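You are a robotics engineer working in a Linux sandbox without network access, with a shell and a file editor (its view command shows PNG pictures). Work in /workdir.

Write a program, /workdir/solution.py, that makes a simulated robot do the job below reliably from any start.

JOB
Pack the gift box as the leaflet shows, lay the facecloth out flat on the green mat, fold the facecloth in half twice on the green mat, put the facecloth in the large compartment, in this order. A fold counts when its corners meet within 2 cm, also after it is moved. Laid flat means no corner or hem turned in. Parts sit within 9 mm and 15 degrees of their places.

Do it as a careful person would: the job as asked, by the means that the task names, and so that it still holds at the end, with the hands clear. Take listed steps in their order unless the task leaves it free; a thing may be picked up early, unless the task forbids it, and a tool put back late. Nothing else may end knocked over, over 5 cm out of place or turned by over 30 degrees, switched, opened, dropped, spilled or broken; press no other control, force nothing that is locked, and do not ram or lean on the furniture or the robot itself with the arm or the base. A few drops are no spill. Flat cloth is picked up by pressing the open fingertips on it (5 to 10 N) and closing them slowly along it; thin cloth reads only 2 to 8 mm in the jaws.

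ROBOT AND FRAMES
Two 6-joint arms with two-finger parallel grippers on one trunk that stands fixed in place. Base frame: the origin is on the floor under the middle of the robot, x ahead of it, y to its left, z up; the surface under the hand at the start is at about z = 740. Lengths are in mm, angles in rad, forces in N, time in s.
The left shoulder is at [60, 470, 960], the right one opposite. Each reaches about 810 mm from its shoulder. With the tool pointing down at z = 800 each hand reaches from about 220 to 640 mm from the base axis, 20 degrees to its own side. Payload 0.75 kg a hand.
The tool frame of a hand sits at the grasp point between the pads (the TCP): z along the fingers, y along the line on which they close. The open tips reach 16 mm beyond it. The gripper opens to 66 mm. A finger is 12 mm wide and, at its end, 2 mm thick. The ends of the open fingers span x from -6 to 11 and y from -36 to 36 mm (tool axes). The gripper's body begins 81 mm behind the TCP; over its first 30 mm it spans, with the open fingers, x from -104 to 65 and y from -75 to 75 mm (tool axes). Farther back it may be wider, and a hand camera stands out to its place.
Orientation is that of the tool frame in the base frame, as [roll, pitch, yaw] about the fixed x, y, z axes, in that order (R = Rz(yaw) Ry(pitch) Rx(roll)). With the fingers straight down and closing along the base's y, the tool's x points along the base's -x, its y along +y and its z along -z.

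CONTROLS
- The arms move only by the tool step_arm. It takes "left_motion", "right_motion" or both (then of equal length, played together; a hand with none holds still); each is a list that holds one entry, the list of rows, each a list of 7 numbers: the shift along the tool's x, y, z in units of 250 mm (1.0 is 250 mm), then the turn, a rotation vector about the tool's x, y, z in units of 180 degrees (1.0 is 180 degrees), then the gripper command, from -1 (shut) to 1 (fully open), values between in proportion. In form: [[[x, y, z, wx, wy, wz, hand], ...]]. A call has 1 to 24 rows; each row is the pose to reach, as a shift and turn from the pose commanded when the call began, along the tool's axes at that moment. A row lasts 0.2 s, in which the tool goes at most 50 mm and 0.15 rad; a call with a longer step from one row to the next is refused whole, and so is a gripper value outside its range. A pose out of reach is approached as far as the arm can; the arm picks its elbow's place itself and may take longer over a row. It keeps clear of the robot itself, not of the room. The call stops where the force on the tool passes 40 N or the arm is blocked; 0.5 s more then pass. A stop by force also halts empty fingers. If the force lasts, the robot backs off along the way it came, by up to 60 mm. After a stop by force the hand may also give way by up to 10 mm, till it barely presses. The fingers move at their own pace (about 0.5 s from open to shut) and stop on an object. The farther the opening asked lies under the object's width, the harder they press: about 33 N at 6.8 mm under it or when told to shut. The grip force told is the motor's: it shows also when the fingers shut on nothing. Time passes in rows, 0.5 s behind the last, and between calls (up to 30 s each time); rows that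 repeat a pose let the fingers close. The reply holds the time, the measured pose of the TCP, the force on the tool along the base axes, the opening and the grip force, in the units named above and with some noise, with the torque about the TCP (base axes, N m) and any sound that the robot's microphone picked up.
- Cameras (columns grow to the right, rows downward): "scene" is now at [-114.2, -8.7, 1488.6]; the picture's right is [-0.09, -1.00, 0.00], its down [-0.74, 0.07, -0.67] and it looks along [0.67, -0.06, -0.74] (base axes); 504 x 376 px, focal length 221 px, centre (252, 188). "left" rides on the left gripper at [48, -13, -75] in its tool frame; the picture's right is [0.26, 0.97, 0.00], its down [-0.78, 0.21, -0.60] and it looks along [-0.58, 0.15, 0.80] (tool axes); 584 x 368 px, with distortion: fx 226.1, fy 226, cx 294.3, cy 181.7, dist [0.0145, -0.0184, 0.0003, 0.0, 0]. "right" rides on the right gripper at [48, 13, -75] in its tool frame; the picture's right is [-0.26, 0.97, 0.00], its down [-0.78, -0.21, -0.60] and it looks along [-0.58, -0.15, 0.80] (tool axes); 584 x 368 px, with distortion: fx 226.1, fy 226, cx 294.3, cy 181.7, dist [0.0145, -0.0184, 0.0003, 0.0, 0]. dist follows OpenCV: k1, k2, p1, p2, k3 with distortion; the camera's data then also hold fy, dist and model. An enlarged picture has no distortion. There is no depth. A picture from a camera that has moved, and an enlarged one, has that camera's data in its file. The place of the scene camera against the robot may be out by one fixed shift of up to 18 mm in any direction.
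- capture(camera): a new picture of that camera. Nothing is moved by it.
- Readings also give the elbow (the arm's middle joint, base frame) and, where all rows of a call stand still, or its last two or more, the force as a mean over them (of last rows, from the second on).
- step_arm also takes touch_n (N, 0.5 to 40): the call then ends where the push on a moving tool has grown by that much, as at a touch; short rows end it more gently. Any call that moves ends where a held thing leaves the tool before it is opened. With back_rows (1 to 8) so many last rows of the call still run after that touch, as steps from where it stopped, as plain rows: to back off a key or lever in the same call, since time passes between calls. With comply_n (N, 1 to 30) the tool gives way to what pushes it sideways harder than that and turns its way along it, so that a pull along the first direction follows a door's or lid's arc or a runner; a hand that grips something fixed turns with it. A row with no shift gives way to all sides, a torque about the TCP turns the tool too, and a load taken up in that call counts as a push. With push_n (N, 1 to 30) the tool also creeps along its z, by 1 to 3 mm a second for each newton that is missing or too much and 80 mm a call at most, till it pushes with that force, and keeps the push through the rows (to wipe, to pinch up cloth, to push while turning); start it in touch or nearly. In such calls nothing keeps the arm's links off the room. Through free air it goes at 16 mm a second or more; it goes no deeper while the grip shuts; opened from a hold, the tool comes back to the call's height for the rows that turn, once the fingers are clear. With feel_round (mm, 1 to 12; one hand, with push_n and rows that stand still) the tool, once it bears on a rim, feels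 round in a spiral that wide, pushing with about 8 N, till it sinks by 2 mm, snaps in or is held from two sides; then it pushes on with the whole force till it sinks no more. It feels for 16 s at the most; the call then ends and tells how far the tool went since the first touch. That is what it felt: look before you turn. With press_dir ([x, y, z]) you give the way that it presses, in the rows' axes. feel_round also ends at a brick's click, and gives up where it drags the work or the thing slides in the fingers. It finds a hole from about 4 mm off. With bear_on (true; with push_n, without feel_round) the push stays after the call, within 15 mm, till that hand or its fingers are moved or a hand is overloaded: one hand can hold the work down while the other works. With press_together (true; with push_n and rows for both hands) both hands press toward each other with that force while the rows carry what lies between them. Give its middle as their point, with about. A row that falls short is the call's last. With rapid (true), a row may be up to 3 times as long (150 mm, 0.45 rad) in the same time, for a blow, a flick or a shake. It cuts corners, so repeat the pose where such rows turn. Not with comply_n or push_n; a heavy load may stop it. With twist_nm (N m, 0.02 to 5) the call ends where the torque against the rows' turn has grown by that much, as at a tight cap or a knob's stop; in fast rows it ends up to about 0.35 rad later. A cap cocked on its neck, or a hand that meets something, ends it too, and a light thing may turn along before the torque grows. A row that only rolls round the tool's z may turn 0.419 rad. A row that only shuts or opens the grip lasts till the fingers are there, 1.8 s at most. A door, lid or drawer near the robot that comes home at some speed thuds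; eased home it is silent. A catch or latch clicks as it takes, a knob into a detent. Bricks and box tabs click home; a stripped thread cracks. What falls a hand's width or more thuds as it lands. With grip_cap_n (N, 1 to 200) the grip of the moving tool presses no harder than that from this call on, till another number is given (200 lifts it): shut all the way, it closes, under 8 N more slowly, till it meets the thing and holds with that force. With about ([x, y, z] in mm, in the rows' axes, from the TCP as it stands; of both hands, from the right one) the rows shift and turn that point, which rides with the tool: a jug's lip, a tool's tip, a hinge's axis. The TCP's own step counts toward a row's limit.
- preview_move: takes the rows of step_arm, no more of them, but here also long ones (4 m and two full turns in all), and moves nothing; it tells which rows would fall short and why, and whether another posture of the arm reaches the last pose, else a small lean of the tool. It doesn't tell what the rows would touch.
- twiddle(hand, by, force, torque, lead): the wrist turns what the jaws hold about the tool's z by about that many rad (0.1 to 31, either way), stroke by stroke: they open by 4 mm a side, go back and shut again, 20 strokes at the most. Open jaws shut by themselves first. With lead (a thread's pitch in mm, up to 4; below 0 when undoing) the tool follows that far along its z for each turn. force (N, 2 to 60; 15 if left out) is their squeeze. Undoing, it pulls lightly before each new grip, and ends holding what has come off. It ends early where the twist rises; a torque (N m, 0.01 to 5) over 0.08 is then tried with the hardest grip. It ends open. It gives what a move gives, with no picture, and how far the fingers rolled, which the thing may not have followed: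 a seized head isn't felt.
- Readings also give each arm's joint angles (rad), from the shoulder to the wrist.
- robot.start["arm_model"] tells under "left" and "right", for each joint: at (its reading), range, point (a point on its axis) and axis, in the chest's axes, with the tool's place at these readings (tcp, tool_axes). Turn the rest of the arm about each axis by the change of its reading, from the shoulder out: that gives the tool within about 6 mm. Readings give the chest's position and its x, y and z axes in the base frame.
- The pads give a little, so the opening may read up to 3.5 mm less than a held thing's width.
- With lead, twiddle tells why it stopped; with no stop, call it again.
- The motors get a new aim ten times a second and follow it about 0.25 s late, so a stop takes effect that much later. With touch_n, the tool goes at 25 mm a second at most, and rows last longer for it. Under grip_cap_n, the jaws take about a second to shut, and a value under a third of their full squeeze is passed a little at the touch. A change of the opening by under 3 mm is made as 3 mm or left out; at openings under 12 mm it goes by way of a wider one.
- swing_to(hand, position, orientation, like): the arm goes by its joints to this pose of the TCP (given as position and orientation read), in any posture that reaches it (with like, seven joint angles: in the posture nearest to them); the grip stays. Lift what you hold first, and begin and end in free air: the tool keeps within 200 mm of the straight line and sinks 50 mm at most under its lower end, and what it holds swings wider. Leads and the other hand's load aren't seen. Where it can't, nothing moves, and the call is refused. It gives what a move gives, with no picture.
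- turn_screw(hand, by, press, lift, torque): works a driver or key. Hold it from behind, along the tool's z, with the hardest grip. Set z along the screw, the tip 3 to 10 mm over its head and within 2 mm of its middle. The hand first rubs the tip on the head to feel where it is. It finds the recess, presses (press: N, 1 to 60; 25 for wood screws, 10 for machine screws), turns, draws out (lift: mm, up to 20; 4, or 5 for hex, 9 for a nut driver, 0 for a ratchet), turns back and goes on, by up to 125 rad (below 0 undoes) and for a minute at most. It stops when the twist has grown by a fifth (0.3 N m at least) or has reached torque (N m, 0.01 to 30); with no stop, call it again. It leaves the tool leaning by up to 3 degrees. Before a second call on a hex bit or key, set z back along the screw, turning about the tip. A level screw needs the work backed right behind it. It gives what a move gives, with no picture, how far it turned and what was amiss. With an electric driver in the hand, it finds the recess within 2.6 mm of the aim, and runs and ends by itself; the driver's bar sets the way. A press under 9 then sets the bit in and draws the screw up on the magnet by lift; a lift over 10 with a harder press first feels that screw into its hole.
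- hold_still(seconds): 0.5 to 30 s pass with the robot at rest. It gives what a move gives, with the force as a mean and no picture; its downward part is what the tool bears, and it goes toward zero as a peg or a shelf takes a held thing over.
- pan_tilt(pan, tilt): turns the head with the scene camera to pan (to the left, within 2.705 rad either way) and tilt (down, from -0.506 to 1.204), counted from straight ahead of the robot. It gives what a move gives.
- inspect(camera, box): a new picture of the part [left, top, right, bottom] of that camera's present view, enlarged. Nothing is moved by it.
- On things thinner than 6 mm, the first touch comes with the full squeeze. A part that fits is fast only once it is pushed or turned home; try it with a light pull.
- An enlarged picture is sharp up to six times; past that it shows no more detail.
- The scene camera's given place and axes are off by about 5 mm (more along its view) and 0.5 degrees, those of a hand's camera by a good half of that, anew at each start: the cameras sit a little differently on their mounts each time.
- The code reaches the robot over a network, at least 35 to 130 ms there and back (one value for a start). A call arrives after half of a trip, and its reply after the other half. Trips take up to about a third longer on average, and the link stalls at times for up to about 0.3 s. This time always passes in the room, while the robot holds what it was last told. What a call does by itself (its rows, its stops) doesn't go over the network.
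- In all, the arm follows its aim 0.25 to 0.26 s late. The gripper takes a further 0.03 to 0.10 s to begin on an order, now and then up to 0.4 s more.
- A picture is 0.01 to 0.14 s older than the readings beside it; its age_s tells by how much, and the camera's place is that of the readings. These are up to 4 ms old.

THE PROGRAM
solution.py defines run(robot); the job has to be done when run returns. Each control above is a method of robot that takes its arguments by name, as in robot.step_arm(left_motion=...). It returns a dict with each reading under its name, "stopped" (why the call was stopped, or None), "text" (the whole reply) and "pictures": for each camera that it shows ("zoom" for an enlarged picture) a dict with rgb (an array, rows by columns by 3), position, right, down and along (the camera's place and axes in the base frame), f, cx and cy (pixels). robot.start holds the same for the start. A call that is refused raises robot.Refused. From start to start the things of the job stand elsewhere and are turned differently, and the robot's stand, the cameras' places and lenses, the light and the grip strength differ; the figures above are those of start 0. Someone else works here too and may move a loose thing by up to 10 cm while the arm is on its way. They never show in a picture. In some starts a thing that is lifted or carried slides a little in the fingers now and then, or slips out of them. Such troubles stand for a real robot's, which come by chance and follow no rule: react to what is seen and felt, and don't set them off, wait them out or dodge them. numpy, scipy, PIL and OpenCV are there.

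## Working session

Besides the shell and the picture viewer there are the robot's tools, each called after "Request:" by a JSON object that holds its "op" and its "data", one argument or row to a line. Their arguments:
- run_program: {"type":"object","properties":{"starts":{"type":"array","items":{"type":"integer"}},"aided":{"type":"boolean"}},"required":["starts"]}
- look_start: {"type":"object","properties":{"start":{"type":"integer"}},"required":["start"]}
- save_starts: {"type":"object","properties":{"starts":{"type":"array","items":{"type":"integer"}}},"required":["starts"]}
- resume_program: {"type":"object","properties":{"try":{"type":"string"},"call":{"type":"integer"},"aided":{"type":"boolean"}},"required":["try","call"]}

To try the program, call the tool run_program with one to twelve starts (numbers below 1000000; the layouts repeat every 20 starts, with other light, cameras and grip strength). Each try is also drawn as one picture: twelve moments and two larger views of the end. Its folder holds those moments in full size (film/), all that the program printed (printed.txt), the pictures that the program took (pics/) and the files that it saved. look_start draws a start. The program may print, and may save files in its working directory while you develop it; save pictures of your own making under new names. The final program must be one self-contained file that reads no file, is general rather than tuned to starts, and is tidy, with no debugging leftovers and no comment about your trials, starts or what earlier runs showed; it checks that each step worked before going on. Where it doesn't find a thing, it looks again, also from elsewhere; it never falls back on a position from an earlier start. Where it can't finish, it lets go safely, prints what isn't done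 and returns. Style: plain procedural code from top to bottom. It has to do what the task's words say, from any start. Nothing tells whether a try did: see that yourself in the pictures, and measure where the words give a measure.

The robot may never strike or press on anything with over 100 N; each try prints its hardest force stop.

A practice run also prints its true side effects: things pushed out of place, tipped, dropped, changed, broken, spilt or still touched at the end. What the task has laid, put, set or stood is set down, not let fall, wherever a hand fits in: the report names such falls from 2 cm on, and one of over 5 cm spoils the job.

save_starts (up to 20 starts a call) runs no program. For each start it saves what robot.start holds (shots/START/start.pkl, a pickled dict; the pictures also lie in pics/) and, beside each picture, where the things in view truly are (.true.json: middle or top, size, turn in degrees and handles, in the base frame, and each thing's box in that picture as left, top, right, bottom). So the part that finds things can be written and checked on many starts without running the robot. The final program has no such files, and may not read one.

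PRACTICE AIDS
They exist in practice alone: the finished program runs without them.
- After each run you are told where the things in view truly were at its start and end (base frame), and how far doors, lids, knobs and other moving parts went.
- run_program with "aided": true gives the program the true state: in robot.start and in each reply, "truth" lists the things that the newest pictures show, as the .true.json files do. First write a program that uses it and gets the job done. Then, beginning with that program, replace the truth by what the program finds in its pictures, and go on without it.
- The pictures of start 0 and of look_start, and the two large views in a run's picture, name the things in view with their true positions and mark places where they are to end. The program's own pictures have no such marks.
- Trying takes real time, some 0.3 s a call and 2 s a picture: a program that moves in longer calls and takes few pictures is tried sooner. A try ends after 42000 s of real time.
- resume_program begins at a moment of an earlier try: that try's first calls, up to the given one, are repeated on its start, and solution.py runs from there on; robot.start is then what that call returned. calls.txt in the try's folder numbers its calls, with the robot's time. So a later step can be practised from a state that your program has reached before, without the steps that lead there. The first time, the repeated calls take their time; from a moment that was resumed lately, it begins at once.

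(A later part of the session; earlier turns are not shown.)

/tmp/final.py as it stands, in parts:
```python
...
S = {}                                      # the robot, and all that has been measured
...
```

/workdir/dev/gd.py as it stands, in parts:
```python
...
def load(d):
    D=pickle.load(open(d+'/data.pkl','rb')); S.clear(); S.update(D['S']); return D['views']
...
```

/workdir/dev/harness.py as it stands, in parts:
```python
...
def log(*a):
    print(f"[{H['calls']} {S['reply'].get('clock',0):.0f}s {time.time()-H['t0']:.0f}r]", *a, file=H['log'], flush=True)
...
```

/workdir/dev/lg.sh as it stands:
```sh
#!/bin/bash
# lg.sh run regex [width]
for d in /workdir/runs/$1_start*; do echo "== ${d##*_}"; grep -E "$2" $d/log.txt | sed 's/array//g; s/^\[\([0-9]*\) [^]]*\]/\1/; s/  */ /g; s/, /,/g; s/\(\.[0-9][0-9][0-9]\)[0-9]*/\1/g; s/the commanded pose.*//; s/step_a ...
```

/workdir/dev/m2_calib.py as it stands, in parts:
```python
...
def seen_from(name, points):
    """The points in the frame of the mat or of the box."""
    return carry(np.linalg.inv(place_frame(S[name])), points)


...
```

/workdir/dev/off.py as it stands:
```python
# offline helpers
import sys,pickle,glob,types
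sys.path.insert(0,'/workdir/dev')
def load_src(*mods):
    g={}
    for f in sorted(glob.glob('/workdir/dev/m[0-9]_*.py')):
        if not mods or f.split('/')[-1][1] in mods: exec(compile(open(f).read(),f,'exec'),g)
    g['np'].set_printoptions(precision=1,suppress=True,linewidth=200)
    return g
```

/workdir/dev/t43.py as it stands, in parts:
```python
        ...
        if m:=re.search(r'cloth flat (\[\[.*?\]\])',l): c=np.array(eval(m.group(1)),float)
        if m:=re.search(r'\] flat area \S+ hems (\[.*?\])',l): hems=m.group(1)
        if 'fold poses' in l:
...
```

Request:
{"op": "run_program", "data": {
  "starts": [1,3,4,5,9,10,12,13,14,17,18,19],
  "aided": true
}}

```text
start 1: the program ran to its end; ended at 706 s after 410 calls; force stops 1, the hardest at 47 N; side effects: none; picture: runs/051_start1/film.png
truly, at the start (base frame, mm): gift box middle [451.0, -175.0, 760.0], turned -90.0 degrees; squid can middle [551.0, -353.0, 790.0], turned -120.0 degrees; meat loaf can middle [319.0, -369.0, 790.0], turned 129.0 degrees; bean can middle [417.0, -413.0, 790.0], turned 167.0 degrees; soap pack middle [513.0, -437.0, 790.0], turned 15.0 degrees; candle pack middle [455.0, -528.0, 795.0], turned -26.0 degrees; coffee pack middle [580.0, -443.0, 791.0], turned -88.0 degrees; biscuit pack middle [372.0, -530.0, 790.0], turned 26.0 degrees; facecloth middle [493.0, 79.0, 767.0], its own corners [[404.0, 138.0, 747.0], [523.0, 97.0, 746.0], [498.0, 157.0, 763.0], [429.0, -39.0, 747.0]], 24% lying open; green mat top [456.0, 135.0, 744.0], turned -90.0 degrees; large compartment top [384.0, -175.0, 743.0], turned -90.0 degrees; gift goods board middle [451.0, -395.0, 743.0], turned -90.0 degrees; green mat middle [456.0, 135.0, 742.0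], turned -90.0 degrees
truly, at the end (base frame, mm): gift box middle [451.0, -175.0, 760.0], turned -90.0 degrees; squid can middle [551.0, -353.0, 790.0], turned -120.0 degrees; meat loaf can middle [319.0, -369.0, 790.0], turned 129.0 degrees; bean can middle [417.0, -413.0, 790.0], turned 167.0 degrees; soap pack middle [513.0, -437.0, 790.0], turned 15.0 degrees; candle pack middle [455.0, -528.0, 795.0], turned -26.0 degrees; coffee pack middle [580.0, -443.0, 791.0], turned -88.0 degrees; biscuit pack middle [372.0, -530.0, 790.0], turned 26.0 degrees; facecloth middle [372.0, -170.0, 755.0], its own corners [[309.0, -237.0, 746.0], [305.0, -243.0, 751.0], [305.0, -245.0, 757.0], [307.0, -230.0, 763.0]], 27% lying open; green mat top [456.0, 135.0, 744.0], turned -90.0 degrees; large compartment top [384.0, -175.0, 743.0], turned -90.0 degrees; gift goods board middle [451.0, -395.0, 743.0], turned -90.0 degrees
[1]

start 3: the program ran to its end; ended at 690 s after 366 calls; force stops 0; side effects: none; picture: runs/051_start3/film.png
truly, at the start (base frame, mm): gift box middle [501.0, -175.0, 760.0], turned -90.0 degrees; squid can middle [601.0, -353.0, 790.0], turned -120.0 degrees; meat loaf can middle [387.0, -356.0, 790.0], turned -44.0 degrees; bean can middle [501.0, -353.0, 790.0], turned -40.0 degrees; soap pack middle [473.0, -478.0, 790.0], turned -32.0 degrees; candle pack middle [369.0, -467.0, 801.0], turned -40.0 degrees; coffee pack middle [630.0, -443.0, 791.0], turned -88.0 degrees; biscuit pack middle [563.0, -525.0, 790.0], turned -93.0 degrees; facecloth middle [492.0, 94.0, 766.0], its own corners [[484.0, 163.0, 755.0], [526.0, 101.0, 746.0], [553.0, 146.0, 759.0], [365.0, 34.0, 751.0]], 23% lying open; green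 mat top [498.0, 132.0, 744.0], turned -89.0 degrees; large compartment top [434.0, -175.0, 743.0], turned -90.0 degrees; green mat middle [498.0, 132.0, 742.0], turned -89.0 degrees; gift goods board middle [501.0, -395.0, 743.0], turned -90.0 degrees
truly, at the end (base frame, mm): gift box middle [501.0, -175.0, 760.0], turned -90.0 degrees; squid can middle [601.0, -353.0, 790.0], turned -120.0 degrees; meat loaf can middle [387.0, -356.0, 790.0], turned -44.0 degrees; bean can middle [501.0, -353.0, 790.0], turned -40.0 degrees; soap pack middle [473.0, -478.0, 790.0], turned -32.0 degrees; candle pack middle [369.0, -467.0, 801.0], turned -40.0 degrees; coffee pack middle [630.0, -443.0, 791.0], turned -88.0 degrees; biscuit pack middle [563.0, -525.0, 790.0], turned -93.0 degrees; facecloth middle [412.0, 182.0, 751.0], its own corners [[561.0, 317.0, 749.0], [301.0, 258.0, 756.0], [316.0, -2.0, 766.0], [334.0, 266.0, 766.0]], 53% lying open; green mat top [498.0, 132.0, 744.0], turned -89.0 degrees; large compartment top [434.0, -175.0, 743.0], turned -90.0 degrees
[1]
RuntimeError: time limit

start 4: the program ran to its end; ended at 734 s after 424 calls; force stops 0; side effects: none; picture: runs/051_start4/film.png
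truly, at the start (base frame, mm): gift box middle [451.0, -125.0, 760.0], turned -90.0 degrees; squid can middle [551.0, -303.0, 790.0], turned -120.0 degrees; meat loaf can middle [321.0, -382.0, 790.0], turned -97.0 degrees; bean can middle [451.0, -361.0, 790.0], turned -103.0 degrees; soap pack middle [364.0, -472.0, 784.0], turned -138.0 degrees; candle pack middle [472.0, -485.0, 795.0], turned -116.0 degrees; coffee pack middle [580.0, -393.0, 791.0], turned -88.0 degrees; biscuit pack middle [333.0, -298.0, 796.0], turned 78.0 degrees; facecloth middle [492.0, 129.0, 766.0], its own corners [[448.0, 185.0, 763.0], [521.0, 147.0, 746.0], [512.0, 199.0, 748.0], [418.0, 12.0, 748.0]], 23% lying open; green mat top [436.0, 188.0, 744.0], turned -90.0 degrees; large compartment top [384.0, -125.0, 743.0], turned -90.0 degrees; gift goods board middle [451.0, -345.0, 743.0], turned -90.0 degrees; green mat middle [436.0, 188.0, 742.0], turned -90.0 degrees
truly, at the end (base frame, mm): gift box middle [451.0, -125.0, 760.0], turned -90.0 degrees; squid can middle [551.0, -303.0, 790.0], turned -120.0 degrees; meat loaf can middle [321.0, -382.0, 790.0], turned -97.0 degrees; bean can middle [451.0, -361.0, 790.0], turned -102.0 degrees; soap pack middle [364.0, -472.0, 784.0], turned -138.0 degrees; candle pack middle [472.0, -485.0, 795.0], turned -116.0 degrees; coffee pack middle [580.0, -393.0, 791.0], turned -88.0 degrees; biscuit pack middle [336.0, -299.0, 796.0], turned 66.0 degrees; facecloth middle [375.0, -122.0, 757.0], its own corners [[316.0, -193.0, 746.0], [311.0, -197.0, 751.0], [305.0, -194.0, 758.0], [306.0, -178.0, 762.0]], 26% lying open; green mat top [436.0, 188.0, 744.0], turned -90.0 degrees; large compartment top [384.0, -125.0, 743.0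], turned -90.0 degrees
[1, 0]

start 5: the program ran to its end; ended at 631 s after 372 calls; force stops 1, the hardest at 41 N; side effects: none; picture: runs/051_start5/film.png
truly, at the start (base frame, mm): gift box middle [451.0, -125.0, 760.0], turned -90.0 degrees; squid can middle [551.0, -303.0, 790.0], turned -120.0 degrees; meat loaf can middle [308.0, -327.0, 790.0], turned 1.0 degrees; bean can middle [451.0, -303.0, 790.0], turned -40.0 degrees; soap pack middle [407.0, -479.0, 784.0], turned -112.0 degrees; candle pack middle [321.0, -411.0, 801.0], turned -161.0 degrees; coffee pack middle [580.0, -393.0, 791.0], turned -88.0 degrees; biscuit pack middle [429.0, -384.0, 796.0], turned -68.0 degrees; facecloth middle [417.0, 147.0, 767.0], its own corners [[412.0, 219.0, 760.0], [452.0, 153.0, 746.0], [485.0, 192.0, 764.0], [286.0, 95.0, 751.0]], 22% lying open; green mat top [441.0, 228.0, 744.0], turned -93.0 degrees; large compartment top [384.0, -125.0, 743.0], turned -90.0 degrees; gift goods board middle [451.0, -345.0, 743.0], turned -90.0 degrees; green mat middle [441.0, 228.0, 742.0], turned -93.0 degrees
truly, at the end (base frame, mm): gift box middle [451.0, -125.0, 760.0], turned -90.0 degrees; squid can middle [551.0, -303.0, 790.0], turned -120.0 degrees; meat loaf can middle [308.0, -327.0, 790.0], turned 1.0 degrees; bean can middle [451.0, -303.0, 790.0], turned -40.0 degrees; soap pack middle [407.0, -479.0, 784.0], turned -112.0 degrees; candle pack middle [321.0, -411.0, 801.0], turned -161.0 degrees; coffee pack middle [580.0, -393.0, 791.0], turned -88.0 degrees; biscuit pack middle [429.0, -384.0, 796.0], turned -68.0 degrees; facecloth middle [343.0, 237.0, 759.0], its own corners [[391.0, 397.0, 747.0], [451.0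, 240.0, 779.0], [331.0, 130.0, 753.0], [422.0, 239.0, 746.0]], 34% lying open; green mat top [442.0, 228.0, 744.0], turned -93.0 degrees; large compartment top [384.0, -125.0, 743.0], turned -90.0 degrees
[1]
RuntimeError: time limit

start 9: the program ran to its end; ended at 610 s after 365 calls; force stops 0; side effects: none; picture: runs/051_start9/film.png
truly, at the start (base frame, mm): gift box middle [401.0, -175.0, 760.0], turned -90.0 degrees; squid can middle [501.0, -353.0, 790.0], turned -120.0 degrees; meat loaf can middle [272.0, -325.0, 790.0], turned -175.0 degrees; bean can middle [386.0, -380.0, 790.0], turned -20.0 degrees; soap pack middle [437.0, -535.0, 784.0], turned 8.0 degrees; candle pack middle [353.0, -514.0, 795.0], turned -172.0 degrees; coffee pack middle [530.0, -443.0, 791.0], turned -88.0 degrees; biscuit pack middle [262.0, -558.0, 759.0], turned -95.0 degrees; facecloth middle [463.0, 122.0, 767.0], its own corners [[446.0, 191.0, 763.0], [494.0, 133.0, 746.0], [527.0, 173.0, 762.0], [343.0, 57.0, 753.0]], 22% lying open; green mat top [390.0, 136.0, 744.0], turned -91.0 degrees; large compartment top [334.0, -175.0, 743.0], turned -90.0 degrees; gift goods board middle [401.0, -395.0, 743.0], turned -90.0 degrees; green mat middle [390.0, 136.0, 742.0], turned -91.0 degrees; gift leaflet middle [729.0, -71.0, 873.0], turned -100.0 degrees
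truly, at the end (base frame, mm): gift box middle [401.0, -175.0, 760.0], turned -90.0 degrees; squid can middle [501.0, -353.0, 790.0], turned -120.0 degrees; meat loaf can middle [269.0, -328.0, 790.0], turned -178.0 degrees; bean can middle [386.0, -380.0, 790.0], turned -20.0 degrees; soap pack middle [437.0, -535.0, 784.0], turned 8.0 degrees; candle pack middle [353.0, -514.0, 795.0], turned -172.0 degrees; coffee pack middle [530.0, -443.0, 791.0], turned -88.0 degrees; biscuit pack middle [262.0, -558.0, 759.0], turned -95.0 degrees; facecloth middle [303.0, 182.0, 770.0], its own corners [[318.0, 121.0, 747.0], [364.0, 101.0, 747.0], [359.0, 114.0, 747.0], [285.0, 129.0, 747.0]], 20% lying open; green mat top [390.0, 136.0, 744.0], turned -91.0 degrees; large compartment top [334.0, -175.0, 743.0], turned -90.0 degrees; gift goods board middle [401.0, -395.0, 743.0], turned -90.0 degrees
[1]
RuntimeError: time limit

start 10: the program ran to its end; ended at 508 s after 311 calls; force stops 0; side effects: none; picture: runs/051_start10/film.png
truly, at the start (base frame, mm): gift box middle [467.0, -223.0, 760.0], turned -91.0 degrees; squid can middle [551.0, -403.0, 790.0], turned -120.0 degrees; meat loaf can middle [312.0, -382.0, 790.0], turned 175.0 degrees; bean can middle [451.0, -403.0, 790.0], turned -40.0 degrees; soap pack middle [494.0, -493.0, 790.0], turned -87.0 degrees; candle pack middle [460.0, -561.0, 797.0], turned -82.0 degrees; coffee pack middle [580.0, -493.0, 791.0], turned -88.0 degrees; biscuit pack middle [372.0, -491.0, 796.0], turned -179.0 degrees; facecloth middle [414.0, 87.0, 767.0], its own corners [[410.0, 158.0, 755.0], [448.0, 91.0, 746.0], [476.0, 132.0, 759.0], [290.0, 39.0, 748.0]], 22% lying open; green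 mat top [450.0, 83.0, 744.0], turned -91.0 degrees; large compartment top [399.0, -222.0, 743.0], turned -91.0 degrees; green mat middle [450.0, 83.0, 742.0], turned -91.0 degrees; gift goods board middle [451.0, -445.0, 743.0], turned -90.0 degrees
truly, at the end (base frame, mm): gift box middle [467.0, -223.0, 760.0], turned -91.0 degrees; squid can middle [551.0, -403.0, 790.0], turned -120.0 degrees; meat loaf can middle [312.0, -382.0, 790.0], turned 175.0 degrees; bean can middle [451.0, -403.0, 790.0], turned -40.0 degrees; soap pack middle [494.0, -493.0, 790.0], turned -87.0 degrees; candle pack middle [460.0, -561.0, 797.0], turned -82.0 degrees; coffee pack middle [580.0, -493.0, 791.0], turned -88.0 degrees; biscuit pack middle [372.0, -491.0, 796.0], turned -179.0 degrees; facecloth middle [387.0, -211.0, 758.0], its own corners [[338.0, -279.0, 746.0], [323.0, -272.0, 764.0], [323.0, -288.0, 757.0], [324.0, -284.0, 751.0]], 26% lying open; green mat top [450.0, 83.0, 744.0], turned -91.0 degrees; large compartment top [399.0, -222.0, 743.0], turned -91.0 degrees; gift goods board middle [451.0, -445.0, 743.0], turned -90.0 degrees
[1]

start 12: the program ran to its end; ended at 850 s after 444 calls; force stops 0; side effects: none; picture: runs/051_start12/film.png
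truly, at the start (base frame, mm): gift box middle [468.0, -123.0, 760.0], turned -91.0 degrees; squid can middle [551.0, -303.0, 790.0], turned -120.0 degrees; meat loaf can middle [323.0, -312.0, 790.0], turned -44.0 degrees; bean can middle [474.0, -302.0, 790.0], turned 177.0 degrees; soap pack middle [307.0, -480.0, 784.0], turned 123.0 degrees; candle pack middle [322.0, -393.0, 801.0], turned -94.0 degrees; coffee pack middle [580.0, -393.0, 791.0], turned -88.0 degrees; biscuit pack middle [422.0, -499.0, 759.0], turned 72.0 degrees; facecloth middle [488.0, 134.0, 767.0], its own corners [[472.0, 202.0, 769.0], [519.0, 145.0, 746.0], [536.0, 192.0, 775.0], [376.0, 63.0, 747.0]], 24% lying open; green mat top [450.0, 197.0, 744.0], turned -89.0 degrees; large compartment top [401.0, -122.0, 743.0], turned -91.0 degrees; gift goods board middle [451.0, -345.0, 743.0], turned -90.0 degrees; green mat middle [450.0, 197.0, 742.0], turned -89.0 degrees
truly, at the end (base frame, mm): gift box middle [469.0, -123.0, 760.0], turned -91.0 degrees; squid can middle [551.0, -303.0, 790.0], turned -120.0 degrees; meat loaf can middle [323.0, -312.0, 790.0], turned -44.0 degrees; bean can middle [474.0, -303.0, 790.0], turned 178.0 degrees; soap pack middle [307.0, -480.0, 784.0], turned 123.0 degrees; candle pack middle [322.0, -393.0, 801.0], turned -94.0 degrees; coffee pack middle [580.0, -393.0, 791.0], turned -88.0 degrees; biscuit pack middle [422.0, -499.0, 759.0], turned 72.0 degrees; facecloth middle [383.0, -113.0, 758.0], its own corners [[339.0, -175.0, 746.0], [335.0, -187.0, 749.0], [323.0, -197.0, 746.0], [318.0, -188.0, 753.0]], 27% lying open; green mat top [450.0, 197.0, 744.0], turned -89.0 degrees; large compartment top [401.0, -122.0, 743.0], turned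 -91.0 degrees
[0, 0]

start 13: the program ran to its end; ended at 559 s after 313 calls; force stops 0; side effects: none; picture: runs/051_start13/film.png
truly, at the start (base frame, mm): gift box middle [501.0, -175.0, 760.0], turned -90.0 degrees; squid can middle [601.0, -353.0, 790.0], turned -120.0 degrees; meat loaf can middle [401.0, -353.0, 790.0], turned -80.0 degrees; bean can middle [476.0, -379.0, 790.0], turned 0.0 degrees; soap pack middle [544.0, -443.0, 790.0], turned -87.0 degrees; candle pack middle [548.0, -583.0, 795.0], turned 170.0 degrees; coffee pack middle [630.0, -443.0, 791.0], turned -88.0 degrees; biscuit pack middle [370.0, -464.0, 796.0], turned -42.0 degrees; facecloth middle [462.0, 120.0, 767.0], its own corners [[453.0, 189.0, 764.0], [496.0, 127.0, 746.0], [525.0, 169.0, 766.0], [347.0, 57.0, 747.0]], 23% lying open; green mat top [491.0, 144.0, 744.0], turned -91.0 degrees; large compartment top [434.0, -175.0, 743.0], turned -90.0 degrees; green mat middle [491.0, 144.0, 742.0], turned -91.0 degrees; gift goods board middle [501.0, -395.0, 743.0], turned -90.0 degrees
truly, at the end (base frame, mm): gift box middle [501.0, -175.0, 760.0], turned -90.0 degrees; squid can middle [601.0, -353.0, 790.0], turned -120.0 degrees; meat loaf can middle [401.0, -353.0, 790.0], turned -80.0 degrees; bean can middle [476.0, -379.0, 790.0], turned 0.0 degrees; soap pack middle [544.0, -443.0, 790.0], turned -87.0 degrees; candle pack middle [548.0, -583.0, 795.0], turned 170.0 degrees; coffee pack middle [630.0, -443.0, 791.0], turned -88.0 degrees; biscuit pack middle [370.0, -464.0, 796.0], turned -42.0 degrees; facecloth middle [371.0, 142.0, 757.0], its own corners [[428.0, 216.0, 747.0], [346.0, -14.0, 771.0], [348.0, -11.0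, 782.0], [446.0, 240.0, 756.0]], 33% lying open; green mat top [491.0, 144.0, 744.0], turned -91.0 degrees; large compartment top [434.0, -175.0, 743.0], turned -90.0 degrees
[1]
RuntimeError: time limit

start 14: the program ran to its end; ended at 719 s after 408 calls; force stops 0; side effects: none; picture: runs/051_start14/film.png
truly, at the start (base frame, mm): gift box middle [451.0, -225.0, 760.0], turned -90.0 degrees; squid can middle [551.0, -403.0, 790.0], turned -120.0 degrees; meat loaf can middle [375.0, -385.0, 790.0], turned 0.0 degrees; bean can middle [451.0, -403.0, 790.0], turned -40.0 degrees; soap pack middle [494.0, -493.0, 790.0], turned -87.0 degrees; candle pack middle [404.0, -583.0, 795.0], turned 39.0 degrees; coffee pack middle [580.0, -493.0, 791.0], turned -88.0 degrees; biscuit pack middle [320.0, -524.0, 796.0], turned -48.0 degrees; facecloth middle [484.0, 69.0, 768.0], its own corners [[460.0, 146.0, 762.0], [515.0, 82.0, 746.0], [548.0, 122.0, 772.0], [378.0, 0.0, 748.0]], 22% lying open; green mat top [450.0, 84.0, 744.0], turned -91.0 degrees; large compartment top [384.0, -225.0, 743.0], turned -90.0 degrees; green mat middle [450.0, 84.0, 742.0], turned -91.0 degrees; gift goods board middle [451.0, -445.0, 743.0], turned -90.0 degrees; gift leaflet middle [765.0, -97.0, 873.0], turned -93.0 degrees
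truly, at the end (base frame, mm): gift box middle [451.0, -225.0, 760.0], turned -90.0 degrees; squid can middle [551.0, -403.0, 790.0], turned -120.0 degrees; meat loaf can middle [376.0, -402.0, 790.0], turned 1.0 degrees; bean can middle [451.0, -403.0, 790.0], turned -40.0 degrees; soap pack middle [494.0, -493.0, 790.0], turned -87.0 degrees; candle pack middle [404.0, -583.0, 795.0], turned 39.0 degrees; coffee pack middle [580.0, -493.0, 791.0], turned -88.0 degrees; biscuit pack middle [320.0, -524.0, 796.0], turned -48.0 degrees; facecloth middle [373.0, -215.0, 755.0], its own corners [[311.0, -285.0, 746.0], [303.0, -284.0, 750.0], [310.0, -292.0, 756.0], [308.0, -272.0, 763.0]], 26% lying open; green mat top [450.0, 83.0, 744.0], turned -91.0 degrees; large compartment top [384.0, -225.0, 743.0], turned -90.0 degrees; gift goods board middle [451.0, -445.0, 743.0], turned -90.0 degrees
[1, 0]

start 17: the program ran to its end; ended at 881 s after 499 calls; force stops 0; side effects: none; picture: runs/051_start17/film.png
truly, at the start (base frame, mm): gift box middle [501.0, -175.0, 760.0], turned -90.0 degrees; squid can middle [601.0, -353.0, 790.0], turned -120.0 degrees; meat loaf can middle [413.0, -326.0, 790.0], turned -175.0 degrees; bean can middle [501.0, -353.0, 790.0], turned -40.0 degrees; soap pack middle [544.0, -443.0, 790.0], turned -87.0 degrees; candle pack middle [401.0, -529.0, 795.0], turned 180.0 degrees; coffee pack middle [630.0, -443.0, 791.0], turned -88.0 degrees; biscuit pack middle [399.0, -448.0, 796.0], turned 136.0 degrees; facecloth middle [462.0, 153.0, 766.0], its own corners [[450.0, 223.0, 762.0], [496.0, 162.0, 746.0], [515.0, 209.0, 756.0], [335.0, 94.0, 753.0]], 23% lying open; green mat top [506.0,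 135.0, 744.0], turned -90.0 degrees; large compartment top [434.0, -175.0, 743.0], turned -90.0 degrees; gift goods board middle [501.0, -395.0, 743.0], turned -90.0 degrees; green mat middle [506.0, 135.0, 742.0], turned -90.0 degrees
truly, at the end (base frame, mm): gift box middle [501.0, -175.0, 760.0], turned -90.0 degrees; squid can middle [601.0, -353.0, 790.0], turned -120.0 degrees; meat loaf can middle [413.0, -350.0, 790.0], turned -172.0 degrees; bean can middle [501.0, -353.0, 790.0], turned -40.0 degrees; soap pack middle [544.0, -443.0, 790.0], turned -87.0 degrees; candle pack middle [401.0, -529.0, 795.0], turned 180.0 degrees; coffee pack middle [630.0, -443.0, 791.0], turned -88.0 degrees; biscuit pack middle [399.0, -448.0, 796.0], turned 136.0 degrees; facecloth middle [423.0, -146.0, 758.0], its own corners [[373.0, -226.0, 750.0], [370.0, -216.0, 746.0], [383.0, -224.0, 763.0], [377.0, -237.0, 758.0]], 26% lying open; green mat top [506.0, 135.0, 744.0], turned -90.0 degrees; large compartment top [434.0, -175.0, 743.0], turned -90.0 degrees
[1, 0]

start 18: the program ran to its end; ended at 870 s after 473 calls; force stops 1, the hardest at 46 N; side effects: none; picture: runs/051_start18/film.png
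truly, at the start (base frame, mm): gift box middle [445.0, -123.0, 760.0], turned -89.0 degrees; squid can middle [551.0, -303.0, 790.0], turned -120.0 degrees; meat loaf can middle [373.0, -469.0, 784.0], turned -175.0 degrees; bean can middle [466.0, -482.0, 784.0], turned -127.0 degrees; soap pack middle [349.0, -306.0, 790.0], turned 148.0 degrees; candle pack middle [469.0, -288.0, 801.0], turned -165.0 degrees; coffee pack middle [580.0, -393.0, 791.0], turned -88.0 degrees; biscuit pack middle [370.0, -383.0, 796.0], turned -104.0 degrees; facecloth middle [448.0, 152.0, 767.0], its own corners [[435.0, 224.0, 773.0], [479.0, 172.0, 746.0], [498.0, 213.0, 771.0], [345.0, 48.0, 749.0]], 24% lying open; green mat top [446.0, 197.0, 744.0], turned -87.0 degrees; large compartment top [377.0, -125.0, 743.0], turned -89.0 degrees; gift goods board middle [451.0, -345.0, 743.0], turned -90.0 degrees; green mat middle [446.0, 197.0, 742.0], turned -87.0 degrees
truly, at the end (base frame, mm): gift box middle [445.0, -123.0, 760.0], turned -89.0 degrees; squid can middle [551.0, -303.0, 790.0], turned -120.0 degrees; meat loaf can middle [373.0, -469.0, 784.0], turned -175.0 degrees; bean can middle [466.0, -482.0, 784.0], turned -127.0 degrees; soap pack middle [349.0, -306.0, 790.0], turned 148.0 degrees; candle pack middle [469.0, -288.0, 801.0], turned -165.0 degrees; coffee pack middle [580.0, -393.0, 791.0], turned -88.0 degrees; biscuit pack middle [370.0, -383.0, 796.0], turned -104.0 degrees; facecloth middle [348.0, 241.0, 757.0], its own corners [[279.0, 174.0, 747.0], [281.0, 169.0, 764.0], [283.0, 171.0, 769.0], [282.0, 189.0, 747.0]], 26% lying open; green mat top [446.0, 197.0, 744.0], turned -87.0 degrees; large compartment top [377.0, -125.0, 743.0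], turned -89.0 degrees
[0]

start 19: the program ran to its end; ended at 855 s after 465 calls; force stops 1, the hardest at 45 N; side effects: none; picture: runs/051_start19/film.png
truly, at the start (base frame, mm): gift box middle [451.0, -125.0, 760.0], turned -90.0 degrees; squid can middle [551.0, -303.0, 790.0], turned -120.0 degrees; meat loaf can middle [381.0, -377.0, 790.0], turned 14.0 degrees; bean can middle [467.0, -277.0, 790.0], turned -75.0 degrees; soap pack middle [494.0, -393.0, 790.0], turned -87.0 degrees; candle pack middle [424.0, -472.0, 795.0], turned 88.0 degrees; coffee pack middle [580.0, -393.0, 791.0], turned -88.0 degrees; biscuit pack middle [332.0, -453.0, 790.0], turned 94.0 degrees; facecloth middle [400.0, 197.0, 767.0], its own corners [[379.0, 273.0, 769.0], [454.0, 222.0, 747.0], [450.0, 249.0, 747.0], [295.0, 114.0, 748.0]], 24% lying open; green mat top [444.0, 184.0, 744.0], turned -88.0 degrees; large compartment top [384.0, -125.0, 743.0], turned -90.0 degrees; green mat middle [444.0, 184.0, 742.0], turned -88.0 degrees; gift goods board middle [451.0, -345.0, 743.0], turned -90.0 degrees
truly, at the end (base frame, mm): gift box middle [451.0, -125.0, 760.0], turned -90.0 degrees; squid can middle [551.0, -303.0, 790.0], turned -120.0 degrees; meat loaf can middle [381.0, -377.0, 790.0], turned 14.0 degrees; bean can middle [470.0, -289.0, 790.0], turned -73.0 degrees; soap pack middle [494.0, -393.0, 790.0], turned -87.0 degrees; candle pack middle [424.0, -472.0, 795.0], turned 88.0 degrees; coffee pack middle [580.0, -393.0, 791.0], turned -88.0 degrees; biscuit pack middle [332.0, -453.0, 790.0], turned 94.0 degrees; facecloth middle [373.0, -112.0, 755.0], its own corners [[324.0, -199.0, 758.0], [327.0, -186.0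, 766.0], [322.0, -186.0, 746.0], [321.0, -192.0, 751.0]], 27% lying open; green mat top [445.0, 184.0, 744.0], turned -88.0 degrees; large compartment top [384.0, -125.0, 743.0], turned -90.0 degrees
[1, 0]
```

```bash
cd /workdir
cat > dev/t45.py <<'EOF'
import re,glob,sys
for d in [d for r in sys.argv[1].split(',') for d in sorted(glob.glob(f'/workdir/runs/{r}_start*'))]:
    for l in open(d+'/log.txt'):
        l=re.sub(r'\s+',' ',l).replace(', ',',')
        if m:=re.search(r'STACK1 (.).*? (.).*a (\S+) b (\S+) sR (\S+) sL (\S+)',l): print('\n'+d.split('start')[1],m.group(2),*m.groups()[2:],end=' ')
        if m:=re.search(r'STACK2.*xy (\d+) \[(\[.*?\])\] at',l): print('| M',m.group(1),m.group(2),end=' ')
        if m:=re.search(r'SPREAD \w+ (\S+)',l): print('e'+m.group(1),end=' ')
        if m:=re.search(r'LAID (\S+)',l): print('| L'+m.group(1),end=' ')
        if m:=re.search(r'STACK3.*xy (\d+) \[(\[.*?\])\] at (.*)',l): print('B',m.group(1),m.group(2),m.group(3),end=' ')
EOF
python3 dev/t45.py 051; echo; dev/lg.sh 051 'SMOOTH|\] flat area' 100 | sed 's/flat area //; s/hems.*bulge/b/; s/ mid.*flat//; s/True/T/; s/False/F/; s/open //' | awk '/^==/{printf "\n%s: ",$2; next} {if ($2=="SMOOTH") printf "(%s) ",substr($3,1,1); else printf "%s%s ",$NF,($(NF-1)=="T"?"*":"")}'; echo; dev/lg.sh 051 'STOP' 90 | grep -v "held thing" | grep -B1 STOP | grep -v '^--'
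```

```text
1 T 6 3 -3 -6 | M 13 [-8,6,7],[-7,-3,14],[-1,9,20] e14.3 | L52 B 15 [-4,-6,7],[-4,-8,13],[-2,7,19] [-142,-62,2]  e15.7 
10 T 5 2 -4 -4 | M 15 [-6,4,9],[-4,-7,15],[0,7,22] e15.8 | L52 B 17 [-14,-6,7],[-15,-10,13],[-15,6,20] [-128,-58,2]  e16.0 
12 T 7 2 -3 -5 | M 12 [-9,6,8],[-8,-6,14],[-4,5,25] e13.0 | L61 B 220 [-3,-15,3],[-3,-9,16],[-56,198,5] [-132,-59,2]  
12 T 5 -5 3 3 | M 10 [-6,-3,8],[-3,-9,12],[-4,-2,19] einf | L52 B 27 [-16,-22,2],[-4,-12,5],[-21,-13,9] [-128,-55,2]  einf 
13 T 6 -1 -3 -4 | M 12 [-7,6,8],[-5,-2,13],[-3,10,21] e12.9 | L52 B 16 [-3,-3,8],[0,-6,13],[-2,10,20] [-141,-64,2]  e14.0 
14 T 3 2 1 -4 | M 12 [-6,5,9],[-5,-1,14],[-1,10,25] e13.0 | L61 B 16 [-4,-4,8],[-3,-7,14],[-6,9,24] [-127,-66,2]  e15.6 
14 T 6 -1 -4 -4 | M 22 [-7,4,7],[0,-6,13],[2,16,20] e22.2 | L52 B 20 [-8,1,6],[-1,-7,12],[-3,13,19] [-140,-60,2]  e21.0 
17 T 5 2 -1 -3 | M 13 [-6,2,10],[-9,-4,17],[-5,8,23] e13.2 | L52 B 21 [-11,-6,6],[-14,-7,11],[-18,11,18] [-119,-60,2]  e16.9 
17 T 9 4 1 2 | M 13 [-9,3,8],[-9,-4,17],[-3,7,23] e12.5 | L61 B 22 [3,-10,6],[7,-21,14],[13,-8,19] [-131,-41,2]  e20.1 
18 T -13 3 -9 12 | M 16 [-14,-7,4],[-2,-9,21],[1,-7,26] einf B 20 [3,15,3],[2,-5,20],[4,-3,25] [-158,301,3]  
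19 T 11 1 -6 -4 | M 12 [-11,5,7],[-7,-1,13],[-5,11,21] e16.8 | L61 B 13 [-8,-10,5],[-3,-12,11],[-2,1,20] [-130,-57,2]  e14.6 
19 T 2 5 -2 -3 | M 14 [-7,7,7],[-6,-4,14],[-1,9,23] e16.3 | L52 B 13 [-1,-6,7],[2,-13,14],[5,0,22] [-129,-61,2]  e66.2 
3 T 4 1 1 2 | M 10 [-5,3,9],[-2,-5,14],[-1,5,21] e10.5 | L52 B 15 [-3,-4,9],[2,-8,14],[0,7,20] [-141,-66,3]  e15.7 
4 T 6 2 -4 -6 | M 15 [6,-7,6],[-1,-12,12],[3,2,23] e15.0 | L61 B 18 [-4,-2,7],[-3,-11,12],[-4,7,22] [-135,-65,2]  e17.5 
4 T 7 3 -4 -6 | M 14 [-9,5,5],[-12,0,15],[-7,12,19] e12.8 | L52 B 20 [-5,-4,7],[-11,-1,14],[-10,15,18] [-135,-68,2]  e19.5 
5 T 2 2 -1 -3 | M 9 [-3,2,9],[1,1,15],[2,9,21] e16.3 | L61 B 15 [-9,-8,5],[-8,-7,11],[-12,7,20] [-124,-64,2]  e14.8 
9 T 10 3 -3 0 | M 11 [-10,4,9],[-8,-2,17],[-4,8,24] e11.0 | L61 B 19 [-13,-3,5],[-12,-4,12],[-15,12,20] [-123,-65,3]  e16.3 

start1: 0.24 0.87 0.44 0.44 1.0* 0.27 
start10: 0.22 0.3 0.98* 0.26 
start12: 0.24 0.98* 0.25 0.25 0.26 0.23 0.99* 0.26 0.27 
start13: 0.23 0.98* 0.27 0.22 0.33 
start14: 0.22 0.99* 0.27 0.28 0.99* 0.26 
start17: 0.23 0.96 (r) 0.98* 0.26 0.2 0.38 0.96 (r) 0.97* 0.27 
start18: 0.24 0.89 (r) 0.93 (r) 0.95 0.33 0.32 0.96 (r) 0.98* 0.5 0.26 0.26 0.26 0.26 
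start19: 0.24 1.0* 0.26 0.29 0.44 0.99* 0.26 
start3: 0.23 0.98* 0.26 0.27 0.79 0.53 
start4: 0.23 0.97* 0.26 0.28 1.0* 0.26 
start5: 0.22 0.99* 0.26 0.26 0.54 0.34 
start9: 0.22 0.88 (r) 1.0* 0.26 0.21 0.21 0.2 
== start1
228 STOP row 2 (left hand): the force on the tool passed its limit at 47 N (the readings a
== start18
245 STOP row 4 (left hand): the force on the tool passed its limit at 46 N (the readings a
== start19
294 STOP row 5 (left hand): the force on the tool passed its limit at 45 N (the readings a
== start5
362 STOP row 6 (left hand): the force on the tool passed its limit at 41 N (the readings a
== start9
330 STOP row 2 (left hand): the arm was blocked (hand on the other arm); 
335 STOP row 7 (right hand): the arm was blocked (hand on the other arm); 
```

```bash
cd /workdir/dev; cat > t46.py <<'EOF'
# track identity of the four corners through the stow
from off import *
import re
globals().update(load_src())
for d in [d for r in sys.argv[1].split(',') for d in sorted(glob.glob(f'/workdir/runs/{r}_start*'))]:
    D=pickle.load(open(d+'/data.pkl','rb')); seq=None
    for v in D['views']:
        if 'facecloth' not in v['truth'] or v['box'] is None: continue
        S['box']=v['box']; c=seen_from('box',v['truth']['facecloth']['own_corners'])
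        if v['tag']=='fold2': seq=[]; o=np.argsort(c[:,2])
        if seq is not None and v['tag'] in('fold2','edgeH','carry','stowed'):
            q=c[o]; seq.append((v['tag'][0],q[0]-q[1:].mean(0),q[3]-q[2],q[1]-q[2]))
            if v['tag']=='stowed':
                print(d.split('start')[1].rjust(2),'L1x',*['%s%.0f'%(t,a[0]) for t,a,b,e in seq],'| L4-L3 y',*['%.0f'%(b[1]) for t,a,b,e in seq],'| L4-L3 x',*['%.0f'%(b[0]) for t,a,b,e in seq]); seq=None
EOF
python3 t46.py 051; cd ..; rm -f v/a.png; python3 dev/sheet.py 051 'carry|stowed' 220 -7 12,17,1
```

```text
 1 L1x f5 e6 c6 c5 c1 s3 | L4-L3 y 12 14 20 19 17 15 | L4-L3 x 6 2 -1 -2 2 2
10 L1x f3 e17 c13 c16 c14 s15 | L4-L3 y 14 16 15 16 13 16 | L4-L3 x 4 2 4 3 3 -0
12 L1x f7 e8 e10 e13 c-68 c-57 c-57 s-54 | L4-L3 y 11 13 11 10 4 5 12 6 | L4-L3 x 5 3 2 4 7 5 8 -0
12 L1x f5 e6 e11 c10 c11 c6 s13 | L4-L3 y 7 6 9 13 12 23 9 | L4-L3 x -0 -0 -8 -16 -16 -17 -5
13 L1x f5 e7 c11 c3 c2 s2 | L4-L3 y 12 14 14 17 12 16 | L4-L3 x 2 -1 -2 -3 0 -2
14 L1x f4 e7 c11 c4 c2 s4 | L4-L3 y 11 15 17 17 15 16 | L4-L3 x 4 -1 -1 -3 -1 -3
14 L1x f2 e4 c7 c4 c-2 s4 | L4-L3 y 22 22 31 29 27 20 | L4-L3 x 2 -1 -8 -8 -0 -2
17 L1x f7 e16 c16 c16 c13 s14 | L4-L3 y 12 15 15 16 13 18 | L4-L3 x 4 0 0 -2 0 -4
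17 L1x f7 e8 c-1 c-1 c-3 s-8 | L4-L3 y 11 13 12 14 12 13 | L4-L3 x 6 4 5 4 5 6
19 L1x f8 e5 c10 c6 c-0 s4 | L4-L3 y 12 12 8 9 12 13 | L4-L3 x 2 1 5 4 2 1
19 L1x f5 e6 c23 c3 c-2 s-2 | L4-L3 y 13 15 13 13 12 13 | L4-L3 x 5 3 6 4 8 3
 3 L1x f3 e2 c17 c3 c1 s0 | L4-L3 y 10 12 13 15 9 15 | L4-L3 x 1 -2 0 -4 0 -2
 4 L1x f-3 e-2 c18 c10 c-0 s-2 | L4-L3 y 14 16 32 21 14 18 | L4-L3 x 4 2 -11 -6 5 -1
 4 L1x f9 e9 c8 c11 c7 s9 | L4-L3 y 12 12 16 15 16 16 | L4-L3 x 5 3 3 2 3 1
 5 L1x f-0 e15 c12 c12 c11 s10 | L4-L3 y 8 11 13 13 18 14 | L4-L3 x 1 -2 1 -1 5 -4
 9 L1x f7 e15 c14 c13 c14 s13 | L4-L3 y 10 12 13 13 11 16 | L4-L3 x 4 -0 -0 -1 -1 -3
(1540, 656)
```

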